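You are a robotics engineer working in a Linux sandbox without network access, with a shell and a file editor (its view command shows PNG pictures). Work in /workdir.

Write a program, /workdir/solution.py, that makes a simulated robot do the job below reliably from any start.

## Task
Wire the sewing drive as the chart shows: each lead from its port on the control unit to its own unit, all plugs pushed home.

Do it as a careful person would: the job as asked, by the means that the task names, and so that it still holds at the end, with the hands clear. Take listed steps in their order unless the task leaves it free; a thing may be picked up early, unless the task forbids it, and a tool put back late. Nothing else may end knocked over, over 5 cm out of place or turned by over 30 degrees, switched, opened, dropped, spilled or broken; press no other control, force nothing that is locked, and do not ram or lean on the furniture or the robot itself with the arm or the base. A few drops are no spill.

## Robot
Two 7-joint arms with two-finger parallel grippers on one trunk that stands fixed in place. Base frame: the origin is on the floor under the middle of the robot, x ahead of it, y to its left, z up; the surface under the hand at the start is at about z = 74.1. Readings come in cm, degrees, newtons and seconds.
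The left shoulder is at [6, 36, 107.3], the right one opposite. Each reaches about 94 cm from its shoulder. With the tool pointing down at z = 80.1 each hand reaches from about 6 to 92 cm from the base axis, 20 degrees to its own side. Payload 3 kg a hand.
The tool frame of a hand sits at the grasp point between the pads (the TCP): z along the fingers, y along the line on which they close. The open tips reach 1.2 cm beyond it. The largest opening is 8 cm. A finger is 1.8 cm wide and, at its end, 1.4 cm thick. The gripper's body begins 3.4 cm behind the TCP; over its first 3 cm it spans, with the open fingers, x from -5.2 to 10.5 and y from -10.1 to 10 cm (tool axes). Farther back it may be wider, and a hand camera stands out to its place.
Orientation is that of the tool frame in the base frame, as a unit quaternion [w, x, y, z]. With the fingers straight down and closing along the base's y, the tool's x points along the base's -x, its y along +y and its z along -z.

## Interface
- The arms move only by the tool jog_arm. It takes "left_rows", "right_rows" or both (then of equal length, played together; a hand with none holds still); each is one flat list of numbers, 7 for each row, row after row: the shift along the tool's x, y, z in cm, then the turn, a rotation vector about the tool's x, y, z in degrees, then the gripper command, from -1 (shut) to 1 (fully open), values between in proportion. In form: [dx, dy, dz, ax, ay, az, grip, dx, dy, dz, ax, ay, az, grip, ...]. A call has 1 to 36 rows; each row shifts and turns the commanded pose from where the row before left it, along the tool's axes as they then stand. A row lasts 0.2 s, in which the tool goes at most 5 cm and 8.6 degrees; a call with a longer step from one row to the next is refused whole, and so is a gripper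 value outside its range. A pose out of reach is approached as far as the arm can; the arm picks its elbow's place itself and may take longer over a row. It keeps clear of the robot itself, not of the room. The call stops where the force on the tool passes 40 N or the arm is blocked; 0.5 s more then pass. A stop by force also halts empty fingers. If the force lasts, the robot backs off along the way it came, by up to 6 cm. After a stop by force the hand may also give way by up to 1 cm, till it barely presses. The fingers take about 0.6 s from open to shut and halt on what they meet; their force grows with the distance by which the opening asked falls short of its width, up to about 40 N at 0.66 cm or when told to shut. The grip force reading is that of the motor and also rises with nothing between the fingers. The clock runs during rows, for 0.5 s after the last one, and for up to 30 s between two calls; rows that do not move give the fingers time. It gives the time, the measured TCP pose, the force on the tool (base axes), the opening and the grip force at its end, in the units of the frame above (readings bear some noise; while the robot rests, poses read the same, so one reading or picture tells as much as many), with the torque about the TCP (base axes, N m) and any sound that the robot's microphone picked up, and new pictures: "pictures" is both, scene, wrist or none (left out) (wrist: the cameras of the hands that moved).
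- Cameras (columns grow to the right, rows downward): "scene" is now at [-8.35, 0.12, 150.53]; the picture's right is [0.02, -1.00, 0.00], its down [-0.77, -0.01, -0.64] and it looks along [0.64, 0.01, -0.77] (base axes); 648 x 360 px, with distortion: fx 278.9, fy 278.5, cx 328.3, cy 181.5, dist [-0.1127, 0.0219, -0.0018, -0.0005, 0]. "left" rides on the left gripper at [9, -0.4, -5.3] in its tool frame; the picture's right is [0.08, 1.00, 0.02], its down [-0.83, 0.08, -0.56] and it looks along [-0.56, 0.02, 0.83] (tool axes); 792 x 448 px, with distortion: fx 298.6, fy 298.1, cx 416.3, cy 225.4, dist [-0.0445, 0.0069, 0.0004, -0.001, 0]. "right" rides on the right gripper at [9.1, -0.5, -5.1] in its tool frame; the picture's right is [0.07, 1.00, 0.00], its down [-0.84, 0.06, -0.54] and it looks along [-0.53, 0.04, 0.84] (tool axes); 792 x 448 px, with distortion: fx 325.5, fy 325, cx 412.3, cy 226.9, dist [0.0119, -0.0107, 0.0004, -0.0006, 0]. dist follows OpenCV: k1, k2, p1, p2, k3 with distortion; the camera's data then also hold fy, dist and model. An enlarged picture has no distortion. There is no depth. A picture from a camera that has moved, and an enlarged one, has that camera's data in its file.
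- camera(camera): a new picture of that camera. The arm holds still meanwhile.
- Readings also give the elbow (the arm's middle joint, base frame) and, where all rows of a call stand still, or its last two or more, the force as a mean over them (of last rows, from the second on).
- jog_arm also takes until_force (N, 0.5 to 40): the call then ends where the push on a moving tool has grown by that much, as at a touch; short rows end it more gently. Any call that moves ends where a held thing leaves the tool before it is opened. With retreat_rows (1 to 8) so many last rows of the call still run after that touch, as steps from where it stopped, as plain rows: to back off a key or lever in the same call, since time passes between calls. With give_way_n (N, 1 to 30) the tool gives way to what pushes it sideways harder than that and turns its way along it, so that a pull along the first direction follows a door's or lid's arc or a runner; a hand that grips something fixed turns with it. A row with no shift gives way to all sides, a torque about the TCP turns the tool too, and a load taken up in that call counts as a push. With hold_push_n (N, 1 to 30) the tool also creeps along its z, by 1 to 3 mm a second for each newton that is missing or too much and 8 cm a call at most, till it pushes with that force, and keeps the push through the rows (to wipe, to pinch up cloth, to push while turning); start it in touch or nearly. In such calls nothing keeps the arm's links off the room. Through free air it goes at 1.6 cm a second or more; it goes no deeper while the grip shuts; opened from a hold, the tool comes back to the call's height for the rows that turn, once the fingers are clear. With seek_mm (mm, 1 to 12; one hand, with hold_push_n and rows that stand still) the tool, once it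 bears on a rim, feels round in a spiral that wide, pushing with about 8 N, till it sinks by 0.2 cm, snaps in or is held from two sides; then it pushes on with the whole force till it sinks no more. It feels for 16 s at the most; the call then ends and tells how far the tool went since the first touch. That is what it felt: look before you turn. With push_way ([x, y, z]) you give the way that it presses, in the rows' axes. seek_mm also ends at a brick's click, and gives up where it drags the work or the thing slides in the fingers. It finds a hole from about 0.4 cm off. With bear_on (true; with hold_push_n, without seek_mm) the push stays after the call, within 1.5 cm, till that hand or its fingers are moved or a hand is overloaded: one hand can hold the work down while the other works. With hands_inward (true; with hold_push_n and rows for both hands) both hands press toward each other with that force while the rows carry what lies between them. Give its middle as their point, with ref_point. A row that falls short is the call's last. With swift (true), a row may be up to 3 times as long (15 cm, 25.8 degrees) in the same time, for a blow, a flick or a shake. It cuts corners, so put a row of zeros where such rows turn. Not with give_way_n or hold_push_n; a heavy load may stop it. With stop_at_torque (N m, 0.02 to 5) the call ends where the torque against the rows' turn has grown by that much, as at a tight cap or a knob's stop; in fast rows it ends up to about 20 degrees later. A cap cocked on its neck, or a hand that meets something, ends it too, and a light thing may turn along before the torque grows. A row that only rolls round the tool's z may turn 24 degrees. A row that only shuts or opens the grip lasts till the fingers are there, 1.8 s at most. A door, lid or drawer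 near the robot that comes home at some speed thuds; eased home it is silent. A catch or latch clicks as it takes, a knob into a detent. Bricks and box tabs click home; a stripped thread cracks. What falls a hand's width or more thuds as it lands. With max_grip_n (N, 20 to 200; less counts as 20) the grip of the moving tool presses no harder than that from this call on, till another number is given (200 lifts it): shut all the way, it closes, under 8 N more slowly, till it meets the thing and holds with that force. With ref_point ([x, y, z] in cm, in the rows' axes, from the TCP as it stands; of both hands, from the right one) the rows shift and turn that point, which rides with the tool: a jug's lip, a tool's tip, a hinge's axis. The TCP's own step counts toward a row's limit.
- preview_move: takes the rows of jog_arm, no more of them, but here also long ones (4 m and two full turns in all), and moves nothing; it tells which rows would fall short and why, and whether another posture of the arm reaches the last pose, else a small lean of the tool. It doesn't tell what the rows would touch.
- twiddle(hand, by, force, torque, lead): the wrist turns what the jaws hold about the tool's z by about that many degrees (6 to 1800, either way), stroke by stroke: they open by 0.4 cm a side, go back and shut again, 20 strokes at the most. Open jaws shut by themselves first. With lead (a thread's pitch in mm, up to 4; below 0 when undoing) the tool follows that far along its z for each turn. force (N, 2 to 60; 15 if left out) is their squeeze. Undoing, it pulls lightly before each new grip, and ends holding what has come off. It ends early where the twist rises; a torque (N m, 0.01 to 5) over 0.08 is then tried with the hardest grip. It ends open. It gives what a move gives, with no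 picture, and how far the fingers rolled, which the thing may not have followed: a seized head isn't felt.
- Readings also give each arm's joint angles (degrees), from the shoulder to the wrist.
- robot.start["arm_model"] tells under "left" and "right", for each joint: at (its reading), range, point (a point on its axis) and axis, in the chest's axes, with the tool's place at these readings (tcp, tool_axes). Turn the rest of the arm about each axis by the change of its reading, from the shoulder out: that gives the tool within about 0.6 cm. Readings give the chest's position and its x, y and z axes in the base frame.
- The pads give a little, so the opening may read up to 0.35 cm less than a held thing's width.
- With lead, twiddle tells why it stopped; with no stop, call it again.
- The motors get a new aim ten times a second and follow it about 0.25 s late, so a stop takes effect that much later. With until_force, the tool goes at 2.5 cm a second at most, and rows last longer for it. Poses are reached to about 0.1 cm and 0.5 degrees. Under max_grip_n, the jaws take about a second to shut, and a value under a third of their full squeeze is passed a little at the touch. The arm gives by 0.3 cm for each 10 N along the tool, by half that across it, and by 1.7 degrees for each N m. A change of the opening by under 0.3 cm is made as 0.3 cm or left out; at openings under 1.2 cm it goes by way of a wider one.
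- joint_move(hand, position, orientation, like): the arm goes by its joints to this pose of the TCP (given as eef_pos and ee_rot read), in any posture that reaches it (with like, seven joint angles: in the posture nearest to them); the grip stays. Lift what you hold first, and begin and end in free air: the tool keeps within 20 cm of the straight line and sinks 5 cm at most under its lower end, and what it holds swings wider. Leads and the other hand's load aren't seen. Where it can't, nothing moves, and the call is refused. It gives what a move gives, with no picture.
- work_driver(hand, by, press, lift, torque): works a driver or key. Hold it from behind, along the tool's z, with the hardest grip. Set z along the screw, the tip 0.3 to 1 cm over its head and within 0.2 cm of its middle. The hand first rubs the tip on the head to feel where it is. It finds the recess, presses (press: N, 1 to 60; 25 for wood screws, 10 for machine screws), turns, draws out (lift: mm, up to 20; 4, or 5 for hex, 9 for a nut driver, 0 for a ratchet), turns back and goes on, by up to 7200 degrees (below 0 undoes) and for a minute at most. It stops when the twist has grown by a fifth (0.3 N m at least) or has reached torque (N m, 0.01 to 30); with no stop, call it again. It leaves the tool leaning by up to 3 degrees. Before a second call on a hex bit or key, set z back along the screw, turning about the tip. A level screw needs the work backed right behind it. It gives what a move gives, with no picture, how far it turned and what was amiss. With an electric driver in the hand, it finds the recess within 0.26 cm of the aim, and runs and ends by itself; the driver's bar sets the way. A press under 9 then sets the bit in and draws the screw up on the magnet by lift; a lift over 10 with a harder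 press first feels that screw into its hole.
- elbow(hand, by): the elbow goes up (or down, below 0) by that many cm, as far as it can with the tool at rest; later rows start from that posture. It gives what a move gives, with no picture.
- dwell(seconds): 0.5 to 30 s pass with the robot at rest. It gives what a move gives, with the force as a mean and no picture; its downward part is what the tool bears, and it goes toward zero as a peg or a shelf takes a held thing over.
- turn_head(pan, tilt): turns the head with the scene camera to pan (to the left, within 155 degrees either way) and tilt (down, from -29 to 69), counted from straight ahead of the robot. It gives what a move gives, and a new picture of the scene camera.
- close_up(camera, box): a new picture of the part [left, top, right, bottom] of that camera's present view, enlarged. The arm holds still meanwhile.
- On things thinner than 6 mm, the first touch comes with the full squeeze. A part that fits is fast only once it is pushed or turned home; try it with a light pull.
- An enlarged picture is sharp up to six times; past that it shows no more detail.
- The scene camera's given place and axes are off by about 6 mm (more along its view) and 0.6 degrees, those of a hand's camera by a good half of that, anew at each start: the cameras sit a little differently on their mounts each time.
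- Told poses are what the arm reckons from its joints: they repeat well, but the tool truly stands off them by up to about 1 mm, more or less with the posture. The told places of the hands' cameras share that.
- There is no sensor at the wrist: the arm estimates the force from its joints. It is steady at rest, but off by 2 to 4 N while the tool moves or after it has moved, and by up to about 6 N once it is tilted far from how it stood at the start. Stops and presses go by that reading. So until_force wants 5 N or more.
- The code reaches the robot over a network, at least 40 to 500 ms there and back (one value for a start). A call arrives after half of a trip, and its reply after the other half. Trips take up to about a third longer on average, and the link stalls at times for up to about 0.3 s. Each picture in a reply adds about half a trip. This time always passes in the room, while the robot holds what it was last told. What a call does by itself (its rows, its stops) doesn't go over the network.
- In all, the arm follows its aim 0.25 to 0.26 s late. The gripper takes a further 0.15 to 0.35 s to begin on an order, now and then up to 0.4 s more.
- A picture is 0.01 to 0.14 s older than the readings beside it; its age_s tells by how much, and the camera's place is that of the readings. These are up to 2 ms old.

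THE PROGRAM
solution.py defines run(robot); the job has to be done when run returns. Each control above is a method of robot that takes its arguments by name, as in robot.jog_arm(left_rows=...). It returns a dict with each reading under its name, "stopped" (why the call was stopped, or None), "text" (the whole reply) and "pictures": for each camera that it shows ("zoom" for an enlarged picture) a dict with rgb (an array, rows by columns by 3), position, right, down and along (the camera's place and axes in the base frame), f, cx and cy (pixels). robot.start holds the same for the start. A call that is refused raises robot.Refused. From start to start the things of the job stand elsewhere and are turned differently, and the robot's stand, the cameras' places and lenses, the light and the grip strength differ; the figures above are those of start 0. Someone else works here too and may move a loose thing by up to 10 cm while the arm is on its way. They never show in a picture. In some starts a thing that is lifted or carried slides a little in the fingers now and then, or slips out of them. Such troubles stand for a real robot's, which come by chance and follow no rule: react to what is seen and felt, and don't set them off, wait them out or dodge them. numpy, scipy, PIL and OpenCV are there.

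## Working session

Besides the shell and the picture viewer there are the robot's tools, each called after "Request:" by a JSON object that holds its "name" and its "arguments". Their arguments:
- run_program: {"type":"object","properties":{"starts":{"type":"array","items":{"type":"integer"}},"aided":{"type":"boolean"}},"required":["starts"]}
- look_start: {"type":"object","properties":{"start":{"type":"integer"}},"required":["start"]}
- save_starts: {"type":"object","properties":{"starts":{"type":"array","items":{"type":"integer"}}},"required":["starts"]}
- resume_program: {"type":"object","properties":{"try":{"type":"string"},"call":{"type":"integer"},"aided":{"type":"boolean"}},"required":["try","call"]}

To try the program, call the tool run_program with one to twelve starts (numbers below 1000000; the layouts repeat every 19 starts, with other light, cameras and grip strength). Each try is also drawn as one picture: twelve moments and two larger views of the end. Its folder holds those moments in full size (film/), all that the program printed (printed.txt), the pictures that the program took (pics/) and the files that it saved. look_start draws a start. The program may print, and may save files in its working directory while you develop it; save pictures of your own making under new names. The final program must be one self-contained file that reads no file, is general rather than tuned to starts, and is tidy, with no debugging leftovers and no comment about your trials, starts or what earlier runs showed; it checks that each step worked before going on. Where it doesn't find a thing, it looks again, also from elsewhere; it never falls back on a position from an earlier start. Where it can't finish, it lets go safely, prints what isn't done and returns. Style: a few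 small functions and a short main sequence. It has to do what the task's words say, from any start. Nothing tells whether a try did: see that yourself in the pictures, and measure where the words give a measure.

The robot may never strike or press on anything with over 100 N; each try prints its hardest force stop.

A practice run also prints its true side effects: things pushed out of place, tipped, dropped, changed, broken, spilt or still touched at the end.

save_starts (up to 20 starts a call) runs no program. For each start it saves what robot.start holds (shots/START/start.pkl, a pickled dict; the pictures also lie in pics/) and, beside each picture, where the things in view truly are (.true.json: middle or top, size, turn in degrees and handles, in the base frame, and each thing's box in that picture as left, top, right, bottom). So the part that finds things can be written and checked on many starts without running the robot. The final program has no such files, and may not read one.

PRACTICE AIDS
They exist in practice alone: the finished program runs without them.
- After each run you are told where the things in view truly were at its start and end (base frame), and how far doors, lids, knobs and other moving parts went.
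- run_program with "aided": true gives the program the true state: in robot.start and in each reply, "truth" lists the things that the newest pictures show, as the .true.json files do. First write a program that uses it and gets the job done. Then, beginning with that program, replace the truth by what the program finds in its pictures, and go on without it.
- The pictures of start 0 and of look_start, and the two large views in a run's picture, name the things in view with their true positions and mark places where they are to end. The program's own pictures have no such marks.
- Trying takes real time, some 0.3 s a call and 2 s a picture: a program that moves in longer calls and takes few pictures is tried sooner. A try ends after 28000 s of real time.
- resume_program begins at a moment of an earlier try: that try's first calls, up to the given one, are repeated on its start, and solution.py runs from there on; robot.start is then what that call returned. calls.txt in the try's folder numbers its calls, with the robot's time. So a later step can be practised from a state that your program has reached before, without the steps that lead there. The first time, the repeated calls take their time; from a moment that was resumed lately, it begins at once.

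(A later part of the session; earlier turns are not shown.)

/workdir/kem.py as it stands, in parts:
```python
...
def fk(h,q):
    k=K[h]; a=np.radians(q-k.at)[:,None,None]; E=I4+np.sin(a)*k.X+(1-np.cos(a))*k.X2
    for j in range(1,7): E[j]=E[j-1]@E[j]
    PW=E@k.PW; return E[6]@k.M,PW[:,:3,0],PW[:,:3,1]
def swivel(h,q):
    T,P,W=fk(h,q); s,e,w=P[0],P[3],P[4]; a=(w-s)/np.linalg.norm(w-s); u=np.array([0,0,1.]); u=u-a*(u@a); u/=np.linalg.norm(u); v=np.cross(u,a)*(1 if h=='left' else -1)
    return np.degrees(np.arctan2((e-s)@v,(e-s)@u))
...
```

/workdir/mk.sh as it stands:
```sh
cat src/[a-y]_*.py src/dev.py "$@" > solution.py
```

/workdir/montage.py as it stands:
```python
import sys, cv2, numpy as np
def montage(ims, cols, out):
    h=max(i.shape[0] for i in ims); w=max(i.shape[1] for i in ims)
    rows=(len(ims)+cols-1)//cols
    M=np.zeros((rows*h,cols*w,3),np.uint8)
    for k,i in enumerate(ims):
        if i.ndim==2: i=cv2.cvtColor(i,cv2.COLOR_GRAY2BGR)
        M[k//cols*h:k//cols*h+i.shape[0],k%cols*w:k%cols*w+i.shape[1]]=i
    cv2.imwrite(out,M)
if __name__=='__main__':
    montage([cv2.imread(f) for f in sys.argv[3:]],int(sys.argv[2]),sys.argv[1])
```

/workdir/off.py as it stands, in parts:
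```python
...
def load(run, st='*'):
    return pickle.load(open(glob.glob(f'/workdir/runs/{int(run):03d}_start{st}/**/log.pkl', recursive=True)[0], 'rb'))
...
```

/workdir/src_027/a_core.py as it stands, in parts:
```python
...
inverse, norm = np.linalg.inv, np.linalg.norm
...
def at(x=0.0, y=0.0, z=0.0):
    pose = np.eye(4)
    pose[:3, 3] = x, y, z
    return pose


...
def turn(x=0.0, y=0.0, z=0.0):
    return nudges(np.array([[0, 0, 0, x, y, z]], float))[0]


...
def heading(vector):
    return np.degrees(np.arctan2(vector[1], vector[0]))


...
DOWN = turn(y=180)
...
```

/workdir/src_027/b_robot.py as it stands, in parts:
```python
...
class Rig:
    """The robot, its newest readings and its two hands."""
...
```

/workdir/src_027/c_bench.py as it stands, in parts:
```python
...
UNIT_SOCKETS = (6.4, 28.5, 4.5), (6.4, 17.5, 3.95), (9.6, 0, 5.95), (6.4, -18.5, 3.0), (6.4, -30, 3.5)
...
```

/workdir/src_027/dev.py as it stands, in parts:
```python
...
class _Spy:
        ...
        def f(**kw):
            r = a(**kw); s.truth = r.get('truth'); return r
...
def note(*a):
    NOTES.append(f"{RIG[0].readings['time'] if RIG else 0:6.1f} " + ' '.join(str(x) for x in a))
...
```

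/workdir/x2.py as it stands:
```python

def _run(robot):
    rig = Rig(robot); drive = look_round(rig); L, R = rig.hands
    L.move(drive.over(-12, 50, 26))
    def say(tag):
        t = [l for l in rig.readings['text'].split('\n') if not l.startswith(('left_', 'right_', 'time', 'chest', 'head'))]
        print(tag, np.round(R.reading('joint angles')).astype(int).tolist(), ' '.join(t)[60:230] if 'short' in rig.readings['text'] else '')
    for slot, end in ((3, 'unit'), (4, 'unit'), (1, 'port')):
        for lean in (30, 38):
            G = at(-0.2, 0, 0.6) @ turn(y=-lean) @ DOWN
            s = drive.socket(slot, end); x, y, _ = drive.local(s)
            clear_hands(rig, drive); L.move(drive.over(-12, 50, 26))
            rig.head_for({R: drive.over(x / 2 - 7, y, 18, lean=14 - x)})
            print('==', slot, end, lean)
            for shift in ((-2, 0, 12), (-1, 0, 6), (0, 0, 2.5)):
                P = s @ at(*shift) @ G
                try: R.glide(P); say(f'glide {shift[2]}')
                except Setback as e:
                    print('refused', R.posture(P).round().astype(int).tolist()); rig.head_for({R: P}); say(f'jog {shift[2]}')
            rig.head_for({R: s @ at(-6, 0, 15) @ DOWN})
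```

View /workdir/runs/028_start14/film.png

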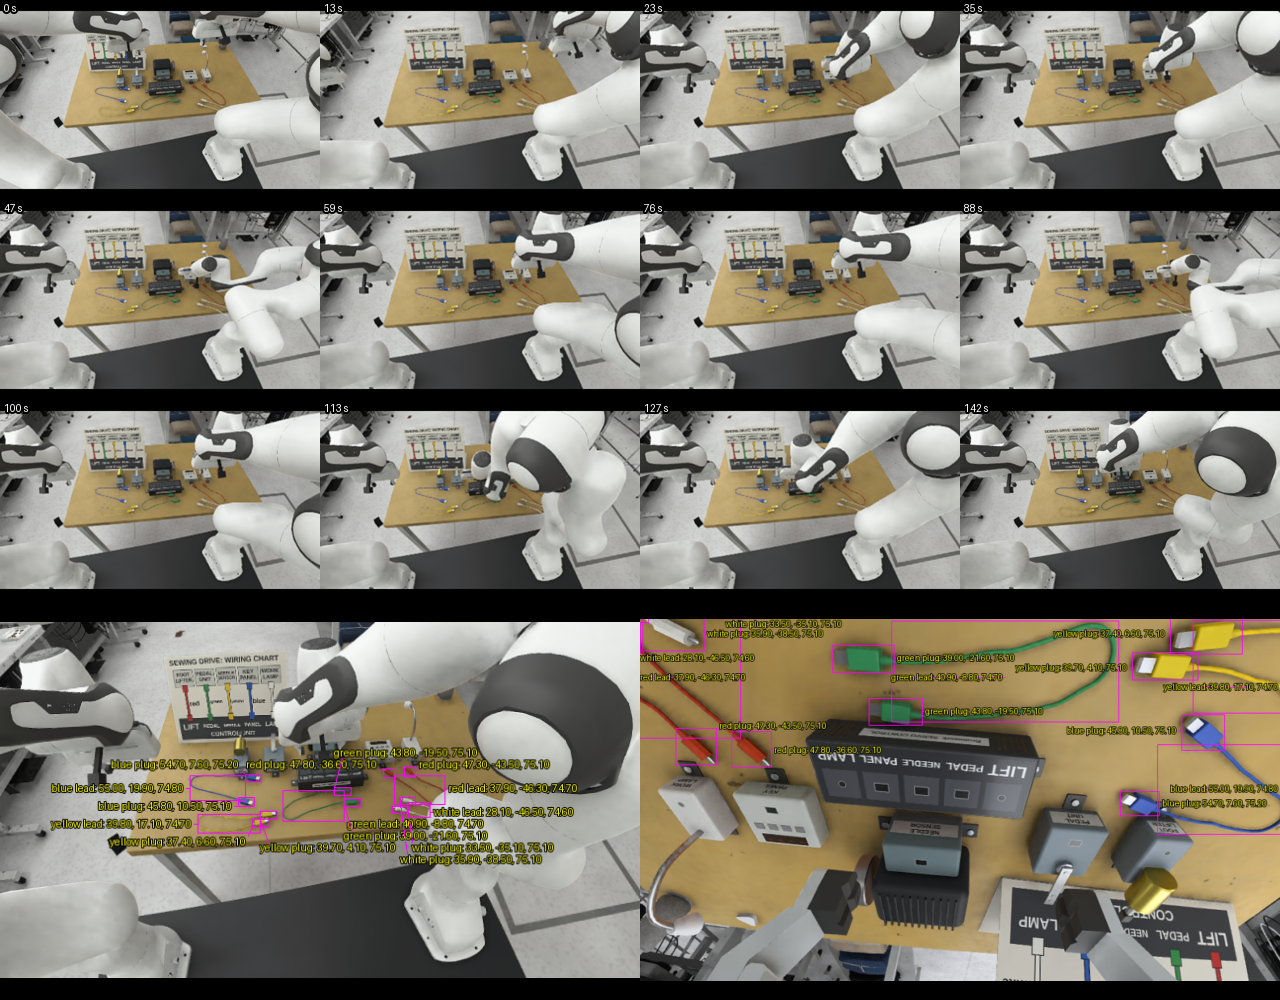

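```bash
cd /workdir && cat >> src/dev.py <<'E'
_call = Rig.call
def _cl(self, control, **k):
    r = _call(self, control, **k)
    if control in ('jog_arm', 'joint_move'):
        if r['stopped'] and not ('seek_mm' in k and 'sank' in r['stopped']):
            import traceback
            note('STOP', control, r['stopped'][:150], [f'{f.name}:{f.lineno}' for f in traceback.extract_stack()][-6:-1])
        if control == 'joint_move' and np.abs(np.subtract(r[k['hand'] + '_joint angles'], k['like'])).max() > 45:
            note('UNLIKE', np.round(self.readings[k['hand'] + '_joint angles']), np.round(k['like']), np.round(r[k['hand'] + '_joint angles']))
    return r
Rig.call = _cl
E
sed -i 's/print(/note(/' x2.py; ./mk.sh x2.py
```

```text
(no output)
```

Request:
{"name": "run_program", "arguments": {"starts": [14], "aided": true}}

```text
start 14: the program ran to its end; ended at 145 s after 90 calls; force stops 1, the hardest at 51 N; side effects: none; picture: runs/029_start14/film.png
truly, at the start (base frame, cm): red lead middle [37.9, -46.3, 74.7]; red plug middle [47.8, -36.6, 75.1], turned -59.0 degrees; red plug middle [47.3, -43.5, 75.1], turned -65.0 degrees; green lead middle [40.9, -8.8, 74.7]; green plug middle [39.0, -21.6, 75.1], turned -6.0 degrees; green plug middle [43.8, -19.5, 75.1], turned -10.0 degrees; yellow lead middle [39.8, 17.1, 74.7]; yellow plug middle [37.4, 6.6, 75.1], turned 8.0 degrees; yellow plug middle [39.7, 4.1, 75.1], turned -2.0 degrees; blue lead middle [55.0, 19.9, 74.8]; blue plug middle [45.8, 10.5, 75.1], turned -31.0 degrees; blue plug middle [54.7, 7.6, 75.2], turned -22.0 degrees; white lead middle [28.1, -46.5, 74.6]; white plug middle [33.5, -35.1, 75.1], turned -31.0 degrees; white plug middle [35.9, -38.5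, 75.1], turned -31.0 degrees; wiring chart middle [83.0, 11.5, 87.6], turned -100.0 degrees
truly, at the end (base frame, cm): red lead middle [37.9, -46.3, 74.7]; red plug middle [47.8, -36.6, 75.1], turned -59.0 degrees; red plug middle [47.3, -43.5, 75.1], turned -65.0 degrees; green lead middle [40.9, -8.8, 74.7]; green plug middle [39.0, -21.6, 75.1], turned -6.0 degrees; green plug middle [43.8, -19.5, 75.1], turned -10.0 degrees; yellow lead middle [39.8, 17.1, 74.7]; yellow plug middle [37.4, 6.6, 75.1], turned 8.0 degrees; yellow plug middle [39.7, 4.1, 75.1], turned -2.0 degrees; blue lead middle [55.0, 19.9, 74.8]; blue plug middle [45.8, 10.5, 75.1], turned -31.0 degrees; blue plug middle [54.7, 7.6, 75.2], turned -22.0 degrees; white lead middle [28.1, -46.5, 74.6]; white plug middle [33.5, -35.1, 75.1], turned -31.0 degrees; white plug middle [35.9, -38.5, 75.1], turned -31.0 degrees
```

```bash
cd /workdir && cut -c1-260 runs/029_start14/notes.txt | tail -n +5
```

```text
  22.4 == 3 unit 30
  25.4 glide 12 [13, 4, -5, 160, 25, -14, -12] 
  26.8 glide 6 [11, 18, -8, 156, 7, -24, 3] 
  27.9 glide 2.5 [9, 26, -6, 153, 5, -28, 5] 
  35.5 == 3 unit 38
  38.8 glide 12 [16, 8, -11, 163, 11, -28, 0] 
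  38.8 STOP joint_move stopped (right hand): the force on the tool passed its limit at 51 N (the readings are from after the stop); the commanded pose is now the measured on ['_run_code:88', '<module>:75', 'run:1168', '_run:1200', 'glide:288']
  38.8 UNLIKE [ 16.   8. -11. 163.  11. -28.  -0.] [ 19.  22. -17. 158.   1. -36.  10.] [-39.  24.  33. 144. -16.  16.   1.]
  41.7 refused [19, 22, -17, 158, 1, -36, 10]
  45.2 jog 6 [-90, 62, 74, 149, -134, 46, 89] 
  46.1 UNLIKE [ -89.   62.   73.  148. -135.   47.   89.] [-37.  46.  30. 151. -67.   4.  50.] [ -88.   62.   71.  147. -137.   46.   90.]
  47.1 UNLIKE [ -88.   62.   71.  147. -137.   46.   90.] [-10.  38.   8. 152. -33. -17.  31.] [ -86.   62.   70.  146. -138.   46.   91.]
  48.0 UNLIKE [ -86.   62.   70.  146. -138.   46.   91.] [ 16.  30. -14. 153.   0. -38.  11.] [-88. -75. 112. 145. 139.  44. -70.]
  55.4 glide 2.5 [-88, -75, 112, 145, 139, 44, -70] 
  65.6 == 4 unit 30
  69.1 glide 12 [-43, 4, 17, 157, -45, -13, 26] 
  71.6 glide 6 [-29, 17, 11, 156, -12, -22, -2] 
  72.8 glide 2.5 [-29, 25, 12, 152, -5, -26, -9] 
  81.2 == 4 unit 38
  85.0 glide 12 [-34, 7, 12, 162, -20, -27, 4] 
  85.0 UNLIKE [-34.   7.  12. 162. -20. -27.   4.] [-41.  22.  24. 158.  -2. -34. -14.] [-107.   65.   72.  146. -132.   36.   70.]
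  88.6 glide 6 [-107, 65, 72, 146, -132, 36, 70] 
  89.6 UNLIKE [-106.   66.   71.  146. -133.   37.   70.] [-72.  47.  46. 150. -66.  -0.  27.] [-105.   66.   70.  144. -135.   36.   72.]
  90.5 UNLIKE [-105.   66.   70.  144. -135.   36.   72.] [-55.  38.  33. 151. -34. -19.   5.] [-104.   67.   68.  144. -136.   36.   72.]
  91.4 UNLIKE [-104.   67.   68.  144. -136.   36.   72.] [-37.  30.  21. 153.  -1. -37. -16.] [-102.   67.   67.  143. -138.   36.   74.]
  92.3 glide 2.5 [-102, 67, 67, 143, -138, 36, 74] 
  97.5 UNLIKE [-127.   63.  127.  162.  -47.   75.   44.] [-64.  10.  64. 164. -23.  65.  24.] [-12. -42.  13. 166.  10.  56.  -2.]
 107.3 == 1 port 30
 110.5 glide 12 [8, 0, 17, 148, -70, 16, 97] 
 116.8 glide 6 [94, 25, -59, 153, 0, -8, 47] 
 118.1 glide 2.5 [82, 30, -48, 150, -1, -13, 49] 
 129.1 == 1 port 38
 133.7 glide 12 [5, 0, 22, 147, -92, 19, 119] 
 133.7 UNLIKE [  5.   0.  22. 147. -92.  19. 119.] [ 28.   8.   3. 149. -64.  10.  98.] [115.  30. -81. 157. -13. -10.  63.]
 138.0 UNLIKE [115.  30. -81. 157. -13. -10.  63.] [ 51.  16. -16. 150. -35.   1.  77.] [110.  32. -76. 156. -13. -12.  64.]
 141.7 glide 6 [97, 31, -54, 154, 22, -17, 35] 
 142.9 glide 2.5 [86, 36, -45, 151, 19, -21, 39] 
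 144.6 real 95 cpu 2
```

```bash
cd /workdir; cat > t_self.py <<'E'
from kem import *
from off import at,turn,DOWN
from scipy.optimize import least_squares
for lean in (33,38):
  P=at(50,-17,74.4)@turn(z=-5.5)@at(6.4,-18.5,3.1+1.4)@at(-.2,0,.6)@turn(y=-lean)@DOWN
  q=np.array([10,26,-8,153,3,-28,6.])
  for j5 in range(0,-165,-20):
    f=lambda q:np.r_[((fk('right',q)[0]-P)*(30,30,30,1)).ravel(),(q[4]-j5)/10]
    r=least_squares(f,q); q=r.x; print(lean,q.round().astype(int),round(swivel('right',q)),fk('right',q)[1][3].round(),round(r.cost,3))
print(K['right'].lo,K['right'].hi)
E
python3 t_self.py
```

```text
33 [ 13  30 -11 152   0 -34  10] -6 [ 29. -32. 131.] 0.0
33 [ 34  35 -35 151 -20 -36  34] -22 [ 28. -27. 129.] 0.0
33 [ 52  50 -57 147 -40 -44  64] -43 [ 28. -19. 124.] 0.0
33 [ 64  77 -72 142 -49 -62  94] -73 [ 27. -11. 112.] 0.633
33 [ 64  75 -72 141 -51 -60  94] -71 [ 27. -12. 113.] 4.581
33 [ 63  73 -73 141 -53 -59  94] -69 [ 27. -12. 114.] 12.126
33 [ 63  70 -73 140 -56 -57  94] -67 [ 27. -12. 116.] 23.239
33 [ 62  68 -73 140 -58 -55  94] -64 [ 27. -13. 117.] 37.879
33 [ 61  64 -72 139 -61 -52  94] -61 [ 27. -14. 119.] 55.975
38 [ 16  34 -14 152   0 -43  12] -9 [ 30. -31. 129.] 0.0
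38 [ 42  43 -43 151 -20 -45  42] -32 [ 29. -23. 126.] 0.0
38 [ 68  86 -73 144 -39 -68  97] -83 [ 25. -10. 107.] 0.003
38 [ 68  85 -73 143 -41 -67  97] -82 [ 25. -10. 108.] 1.983
38 [ 67  83 -74 143 -43 -66  96] -81 [ 25. -10. 109.] 7.615
38 [ 67  82 -74 143 -45 -65  96] -79 [ 26. -10. 110.] 16.891
38 [ 67  80 -74 142 -46 -64  96] -77 [ 26. -10. 111.] 29.8
38 [ 66  78 -75 142 -48 -62  96] -76 [ 26. -10. 112.] 46.328
38 [ 66  76 -75 142 -50 -61  96] -74 [ 26. -11. 113.] 66.455
[-164.  -99. -164.    6. -164.  -33. -209.] [164.  99. 164. 174. 164. 179. 119.]
```

```bash
cd /workdir && cat > t_self.py <<'E'
from kem import *
from off import at,turn,DOWN,UNIT_SOCKETS,heading
from scipy.optimize import least_squares
F=pickle.load(open('frames.pkl','rb'))
for st in sorted(F,key=lambda s:F[s][0][0,3])[:7]:
  B,k=F[st][:2]; out=[]
  for slot,h,(x,y,z) in [(s,'left' if s<2 else 'right',UNIT_SOCKETS[s]) for s in (0,1,3,4)]+[('p1','right',(0,4,4.95)),('p3','left',(0,-4,4.95))]:
    side=1 if h=='left' else -1; S=B@at(x,y,z*k+1.4); v=S[:2,3]-(6,36*side); inw=-side*heading(v); q=np.array([inw,26,0,140,0,-10,inw])
    for lean in range(24,60):
      P=S@at(-.2,0,.6)@turn(y=-lean)@DOWN
      q=least_squares(lambda q:np.r_[((fk(h,q)[0]-P)*(30,30,30,1)).ravel(),q[4]/50],q).x
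      if q[5]<-32 or q[3]>173: break
    out.append(f'{slot}:d{np.linalg.norm(v):.0f}/{lean-1}')
  print(st,B[:2,3].round(),*out)
E
python3 t_self.py
```

```text
14 [ 50. -17.] 0:d59/45 1:d63/58 3:d49/31 4:d49/32 p1:d50/56 p3:d72/58
17 [52.  1.] 0:d54/36 1:d56/41 3:d56/41 4:d53/35 p1:d62/58 p3:d60/58
15 [55. -6.] 0:d57/41 1:d60/52 3:d57/39 4:d56/37 p1:d60/58 p3:d67/58
5 [55.  6.] 0:d55/36 1:d56/39 3:d62/47 4:d59/39 p1:d68/58 p3:d60/58
18 [57.  9.] 0:d47/33 1:d51/47 3:d70/48 4:d70/48 p1:d69/58 p3:d61/58
7 [ 57. -14.] 0:d62/48 1:d67/58 3:d56/38 4:d56/38 p1:d57/58 p3:d74/58
13 [58. -1.] 0:d59/40 1:d61/46 3:d61/43 4:d59/39 p1:d65/58 p3:d66/58
```

```bash
cd /workdir && ./mk.sh && wc -l src/*.py solution.py && cat mk.sh && cat src/a_core.py src/b_robot.py
```

```text
   163 src/a_core.py
   165 src/b_robot.py
    34 src/c_bench.py
    77 src/d_socket.py
    89 src/dev.py
   124 src/e_lead.py
    30 src/f_chart.py
   123 src/g_pick.py
   144 src/h_hang.py
   110 src/i_plug.py
   124 src/j_main.py
  1183 solution.py
  2366 total
cat src/[a-y]_*.py src/dev.py "$@" > solution.py
"""Wires the sewing drive as its chart shows."""
import contextlib
import copy
import itertools

import cv2
import numpy as np
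from scipy.optimize import least_squares
from scipy.spatial.transform import Rotation

inverse, norm = np.linalg.inv, np.linalg.norm
RANDOM = np.random.default_rng(0)


class Setback(Exception):
    """A step did not work."""


def attempt(step, *arguments):
    """Runs a step and tells whether it worked."""
    try:
        step(*arguments)
    except Setback as setback:
        print(f'Setback: {setback}.')
        debug_setback(setback)
        return False
    return True


# Geometry. Poses are 4 x 4 matrices, in cm.

def at(x=0.0, y=0.0, z=0.0):
    pose = np.eye(4)
    pose[:3, 3] = x, y, z
    return pose


def nudges(steps):
    """Poses from rows of a shift and a rotation vector in degrees."""
    poses = np.tile(np.eye(4), (len(steps), 1, 1))
    poses[:, :3, 3] = steps[:, :3]
    poses[:, :3, :3] = Rotation.from_rotvec(steps[:, 3:], degrees=True).as_matrix()
    return poses


def turn(x=0.0, y=0.0, z=0.0):
    return nudges(np.array([[0, 0, 0, x, y, z]], float))[0]


def apply(pose, points):
    return np.asarray(points) @ np.swapaxes(pose[..., :3, :3], -1, -2) + pose[..., None, :3, 3]


def apart(pose, other):
    return norm((pose - other)[:3, 3])


def heading(vector):
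    return np.degrees(np.arctan2(vector[1], vector[0]))


def angles(pose):
    """Its turns about z, then x, then y."""
    return Rotation.from_matrix(pose[:3, :3]).as_euler('ZXY', degrees=True)


def grid(*axes):
    return np.array(list(itertools.product(*axes)), float)


def prism(section, bottom, top, spacing=0.3, taper=1.0):
    """Points on the edges of a prism along z: each with its edge's direction and the normals of the two faces there."""
    up, edges = np.array([0, 0, 1.0]), []
    corners = np.c_[section, np.zeros(len(section))]
    for a, b, c in zip(corners, np.roll(corners, -1, 0), np.roll(corners, -2, 0)):
        face, following = np.cross(b - a, up), np.cross(c - b, up)
        low, high = np.array([a, b]) + bottom * up, taper * np.array([a, b]) + top * up
        edges += [(low[1], high[1], face, following), (*high, up, face), (*low, face, -up)]
    return outline(edges, spacing)


def outline(edges, spacing):
    """Sample points on edges (from, to, normal of the face on the left, normal of the face on the right)."""
    return np.array([(a + (b - a) * (i + 0.5) / count, (b - a) / count, left, right)
                     for a, b, left, right in np.array(edges, float)
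                     for count in [int(np.ceil(norm(b - a) / spacing))] for i in range(count)], np.float32)


def ring(radius, corners):
    arcs = (np.arange(corners) + 0.5) * 2 * np.pi / corners
    return radius * np.c_[np.cos(arcs), np.sin(arcs)]


def oblong(x, y):
    return np.array([(x, y), (-x, y), (-x, -y), (x, -y)]) / 2


DOWN = turn(y=180)


# Vision.

class View:
    """A picture with its camera, undistorted and white-balanced."""

    def __init__(self, picture, shift=0.0, gain=1.0):
        lens = np.array([[picture['f'], 0, picture['cx'] - 0.5],
                         [0, picture.get('fy', picture['f']), picture['cy'] - 0.5], [0, 0, 1]])
        rgb = cv2.undistort(np.asarray(picture['rgb']), lens, np.array(picture.get('dist', np.zeros(5)), float))
        self.rgb = cv2.GaussianBlur(np.float32(rgb * gain), (0, 0), 0.7) + 1
        self.eye = np.float32(picture['position'] + shift)
        self.matrix = np.float32(lens @ [picture['right'], picture['down'], picture['along']])

    def pixels(self, points):
        seen = (np.float32(points) - self.eye) @ self.matrix.T
        return seen[..., :2] / np.maximum(seen[..., 2:], 0.1)

    def colours(self, points):
        """The colours at a table of points; not a number outside the picture."""
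        return cv2.remap(self.rgb, self.pixels(points), None, cv2.INTER_LINEAR, borderValue=[np.nan] * 3)

    def across(self, shape, poses, gap):
        """For each pose of a shape: the colours just inside and outside its silhouette, and each sample's share of it."""
        axes = np.float32(np.swapaxes(poses[:, :3, :3], 1, 2))
        points, along, left, right = (shape[:, i] @ axes for i in range(4))
        points += poses[:, None, :3, 3]
        rays = points - self.eye
        facing = np.float32((left * rays).sum(-1) < 0) - ((right * rays).sum(-1) < 0)
        outward = np.cross(rays, along) * facing[..., None]
        length = norm(outward, axis=-1) + 1e-6
        outward *= (gap * np.resize(np.float32([0.5, 1, 2]), len(shape)) / length)[..., None]
        return self.colours(points - outward), self.colours(points + outward), length / length.sum(1, keepdims=True)


def darker_inside(views, shape, poses, gap):
    """How much darker the pictures are just inside a shape's outline than outside it."""
    total = 1
    for view in views:
        inside, outside, share = view.across(shape, poses, gap)
        contrast = np.tanh(2 * np.log(outside.sum(-1) / inside.sum(-1)))
        total = total * np.nansum(share * contrast, 1).clip(0.01)
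    return total ** (1 / len(views))


def search(score, seeds, spread, gaps, rounds=12):
    """The best pose near the seeds, and its score: random trials round the best so far, ever finer."""
    pool = np.reshape(seeds, (-1, 4, 4))
    for gap, size in zip(np.geomspace(*gaps, rounds), np.geomspace(1, 0.04, rounds)):
        if len(pool) > 12:
            pool = pool[np.argsort(-score(pool, gap))[:12]]
        steps = RANDOM.normal(size=(240, 6)) * spread * size * (RANDOM.random((240, 6)) < 0.7)
        pool = np.concatenate([pool, RANDOM.choice(pool, 240) @ nudges(steps)])
    scores = score(pool, gaps[1])
    return pool[scores.argmax()], scores.max()


def pad_borders():
    """Where the dark pads meet the light fingers of the wide open hand, in the tool frame."""
    edges = []
    for side in (1, -1):
        for ends in ([(0.87, 4.95, 0.85), (0.87, 4.95, -0.5)], [(0.8, 4.83, -0.55), (-0.7, 4.83, -0.55)]):
            edges.append((*(np.array(ends) * [1, side, 1])[::-side], (1, 0, 0), (0, 0, 0)))
    return outline(edges, 0.08)


# The robot.

class Rig:
    """The robot, its newest readings and its two hands."""

    def __init__(self, robot):
        self.robot, self.readings = robot, robot.start
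        self.hands = Hand(self, 'left', 1), Hand(self, 'right', -1)

    def other(self, hand):
        return self.hands[hand is self.hands[0]]

    def call(self, control, **arguments):
        try:
            return getattr(self.robot, control)(**arguments)
        except self.robot.Refused as refusal:
            raise Setback(refusal) from refusal

    def jog(self, rows, **options):
        """Plays rows for one hand or both, till something stops them."""
        for first in range(0, len(next(iter(rows.values()))), 36):
            part = {f'{hand.name}_rows': np.ravel(own[first:first + 36]).tolist() for hand, own in rows.items()}
            self.readings = self.call('jog_arm', **part, **options)
            if self.readings['stopped'] or 'short' in self.readings['text']:
                break

    def move(self, *waypoints, **options):
        """Moves that have to arrive."""
        self.head_for(*waypoints, **options)
        for hand, goal in waypoints[-1].items():
            hand.check_arrival(goal)

    def head_for(self, *waypoints, step=4.0, **options):
        """Straight moves through waypoints, each a dict that gives the same hands a pose."""
        poses = {hand: hand.pose for hand in waypoints[0]}
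        rows = {hand: [] for hand in poses}
        for goals in waypoints:
            changes = {hand: inverse(poses[hand]) @ goals[hand] for hand in poses}
            turns = {hand: hand.turn_between(poses[hand], goals[hand]) for hand in poses}
            count = 1 + int(max(max(norm(changes[hand][:3, 3]) / step, norm(turns[hand]) / 8) for hand in poses))
            for hand, i in itertools.product(poses, range(count)):
                shift = (turn(*-turns[hand] * i / count) @ changes[hand])[:3, 3] / count
                rows[hand].append([*shift, *turns[hand] / count, hand.opening / 4 - 1])
            poses = goals
        self.jog(rows, **options)

    def close_up(self, camera, pixels):
        """An enlarged picture of that part of a camera's view which holds these pixels."""
        size = np.array(self.robot.start['pictures'][camera]['rgb'].shape[1::-1])
        half = size * np.clip((np.ptp(pixels, axis=0) / size).max(), 1 / 6, 1) / 2
        middle = np.clip((pixels.min(0) + pixels.max(0)) / 2, half, size - half)
        box = np.rint([*middle - half, *middle + half]).astype(int).tolist()
        return self.call('close_up', camera=camera, box=box)['pictures']['zoom']


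class Hand:
    """One arm with its gripper and camera."""

    def __init__(self, rig, name, side):
        self.rig, self.name, self.side = rig, name, side
        self.shoulder = np.array([6, 36 * side])
        self.opening, self.plug, self.ready, self.since = 8.0, np.eye(4), False, 0.0
        self.first_view, self.first_pose = View(rig.robot.start['pictures'][name]), self.pose
        self.camera_error, self.gain = np.zeros(3), 1.0

    def reading(self, name):
        return self.rig.readings[f'{self.name}_{name}']

    @property
    def pose(self):
        pose = at(*self.reading('eef_pos'))
        pose[:3, :3] = Rotation.from_quat(np.roll(self.reading('ee_rot'), -1)).as_matrix()
        return pose

    def wrist(self, pose):
        """How far the wrist is wound in a pose, from the middle of its range."""
        return (self.side * heading(pose[:, 0]) + 45) % 360 - 180

    def turn_between(self, start, goal):
        """The rotation vector from one pose to another, the way round that the wrist can go."""
        vector = Rotation.from_matrix((inverse(start) @ goal)[:3, :3]).as_rotvec(degrees=True)
        winding = self.side * (self.wrist(goal) - self.wrist(start))
        return vector * (1 - 360 / norm(vector)) if abs(winding - start[2, :3] @ vector) > 200 else vector

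    def move(self, *poses, **options):
        self.rig.move(*({self: pose} for pose in poses), **options)

    @property
    def holds(self):
        return self.opening == 0 and self.reading('grip_width') > 0.1

    @property
    def cord_ahead(self):
        """Whether the held plug's cord leaves the fingers on the side away from the camera."""
        return self.plug[0, 2] < 0

    def feel(self, pose, force, step=0.4):
        """Goes slowly toward a pose till it meets this force, and tells how far short it stopped."""
        self.rig.head_for({self: pose}, step=step, until_force=force)
        return apart(self.pose, pose)

    def posture(self, pose):
        """Joint angles that reach a pose with the arm little twisted and no joint near its end."""
        model = self.rig.robot.start['arm_model'][self.name]
        pivots, ranges = np.add(model['point'], self.rig.robot.start['chest position']), np.array(model['range'])

        def faults(joints):
            tool = np.eye(4)
            for pivot, axis, change in zip(pivots, np.array(model['axis']), joints - model['at']):
                tool = tool @ at(*pivot) @ turn(*axis * change) @ at(*-pivot)
            miss = (tool @ self.first_pose - pose) * (30, 30, 30, 1)
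            return np.r_[miss.ravel(), joints[[2, 4]] / 150, (2 * (joints - ranges.mean(1)) / np.ptp(ranges, axis=1)) ** 12]
        inward = -self.side * heading(pose[:2, 3] - self.shoulder)
        return least_squares(faults, [inward, 20, 0, 110, 0, 20, self.wrist(pose) + inward - 45], ftol=1e-3).x

    def glide(self, goal):
        """Goes straight to a pose in short joint moves, which bring the arm into an easy posture."""
        start, joints = self.pose, np.array(self.reading('joint angles'))
        change = self.posture(goal) - joints
        for part in np.linspace(0, 1, 2 + int(np.abs(change).max() / 35))[1:]:
            pose = at(*part * (goal - start)[:3, 3]) @ start @ turn(*part * self.turn_between(start, goal))
            orientation = np.roll(Rotation.from_matrix(pose[:3, :3]).as_quat(), 1)
            self.rig.readings = self.rig.call('joint_move', hand=self.name, position=pose[:3, 3].tolist(),
                                              orientation=orientation.tolist(), like=(joints + part * change).tolist())
            self.check_arrival(pose)

    def check_arrival(self, goal):
        miss = inverse(goal) @ self.pose
        if self.rig.readings['stopped'] or norm(miss[:3, 3]) > 1.5 or np.trace(miss) < 3.99:
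            raise Setback(self.rig.readings['stopped'] or f'the {self.name} hand did not get there')

    def travel(self, *poses, **options):
        """Moves through free air; where its joints are wound up, it goes on in another posture."""
        try:
            self.move(*poses, **options)
        except Setback:
            if self.rig.readings['stopped']:
                raise
            self.glide(poses[-1])

    def set_opening(self, opening):
        self.opening, self.ready, self.since = opening, False, self.rig.readings['time']
        self.rig.jog({self: [[0.0] * 6 + [opening / 4 - 1]]})

    def look(self, place, size):
        """A view of a box of this size round a pose."""
        corners = apply(place, grid([-0.5, 0.5], [-0.5, 0.5], [-0.5, 0.5]) * size)
        in_tool = apply(inverse(self.pose), corners) - self.camera_error
        picture = self.rig.close_up(self.name, self.first_view.pixels(apply(self.first_pose, in_tool)))
        return View(picture, self.pose[:3, :3] @ self.camera_error, self.gain)

    def calibrate(self):
        """Corrects the camera's told place and its colour cast by the look of the hand's own fingers."""
        self.camera_error, self.gain = np.zeros(3), 1.0
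        view, borders, span = self.look(self.pose, (3, 14, 3)), pad_borders(), np.linspace(-1.4, 1.4, 15)
        seeds = self.pose @ nudges(grid(span, span, span, [0], [0], [0]))
        seen, score = search(lambda poses, gap: darker_inside([view], borders, poses, gap),
                             seeds, (0.15, 0.15, 0.15, 0, 0, 0), (0.15, 0.02))
        if score < 0.45:
            raise Setback(f'the {self.name} camera does not show its fingers')
        self.camera_error = (inverse(seen) @ self.pose)[:3, 3]
        grey = np.nanmedian(view.colours(apply(seen, grid([0.87], [-5.2, 5.2], [-0.2, 0.2, 0.6]))[None])[0], 0)
        self.gain = grey.mean() / grey
```

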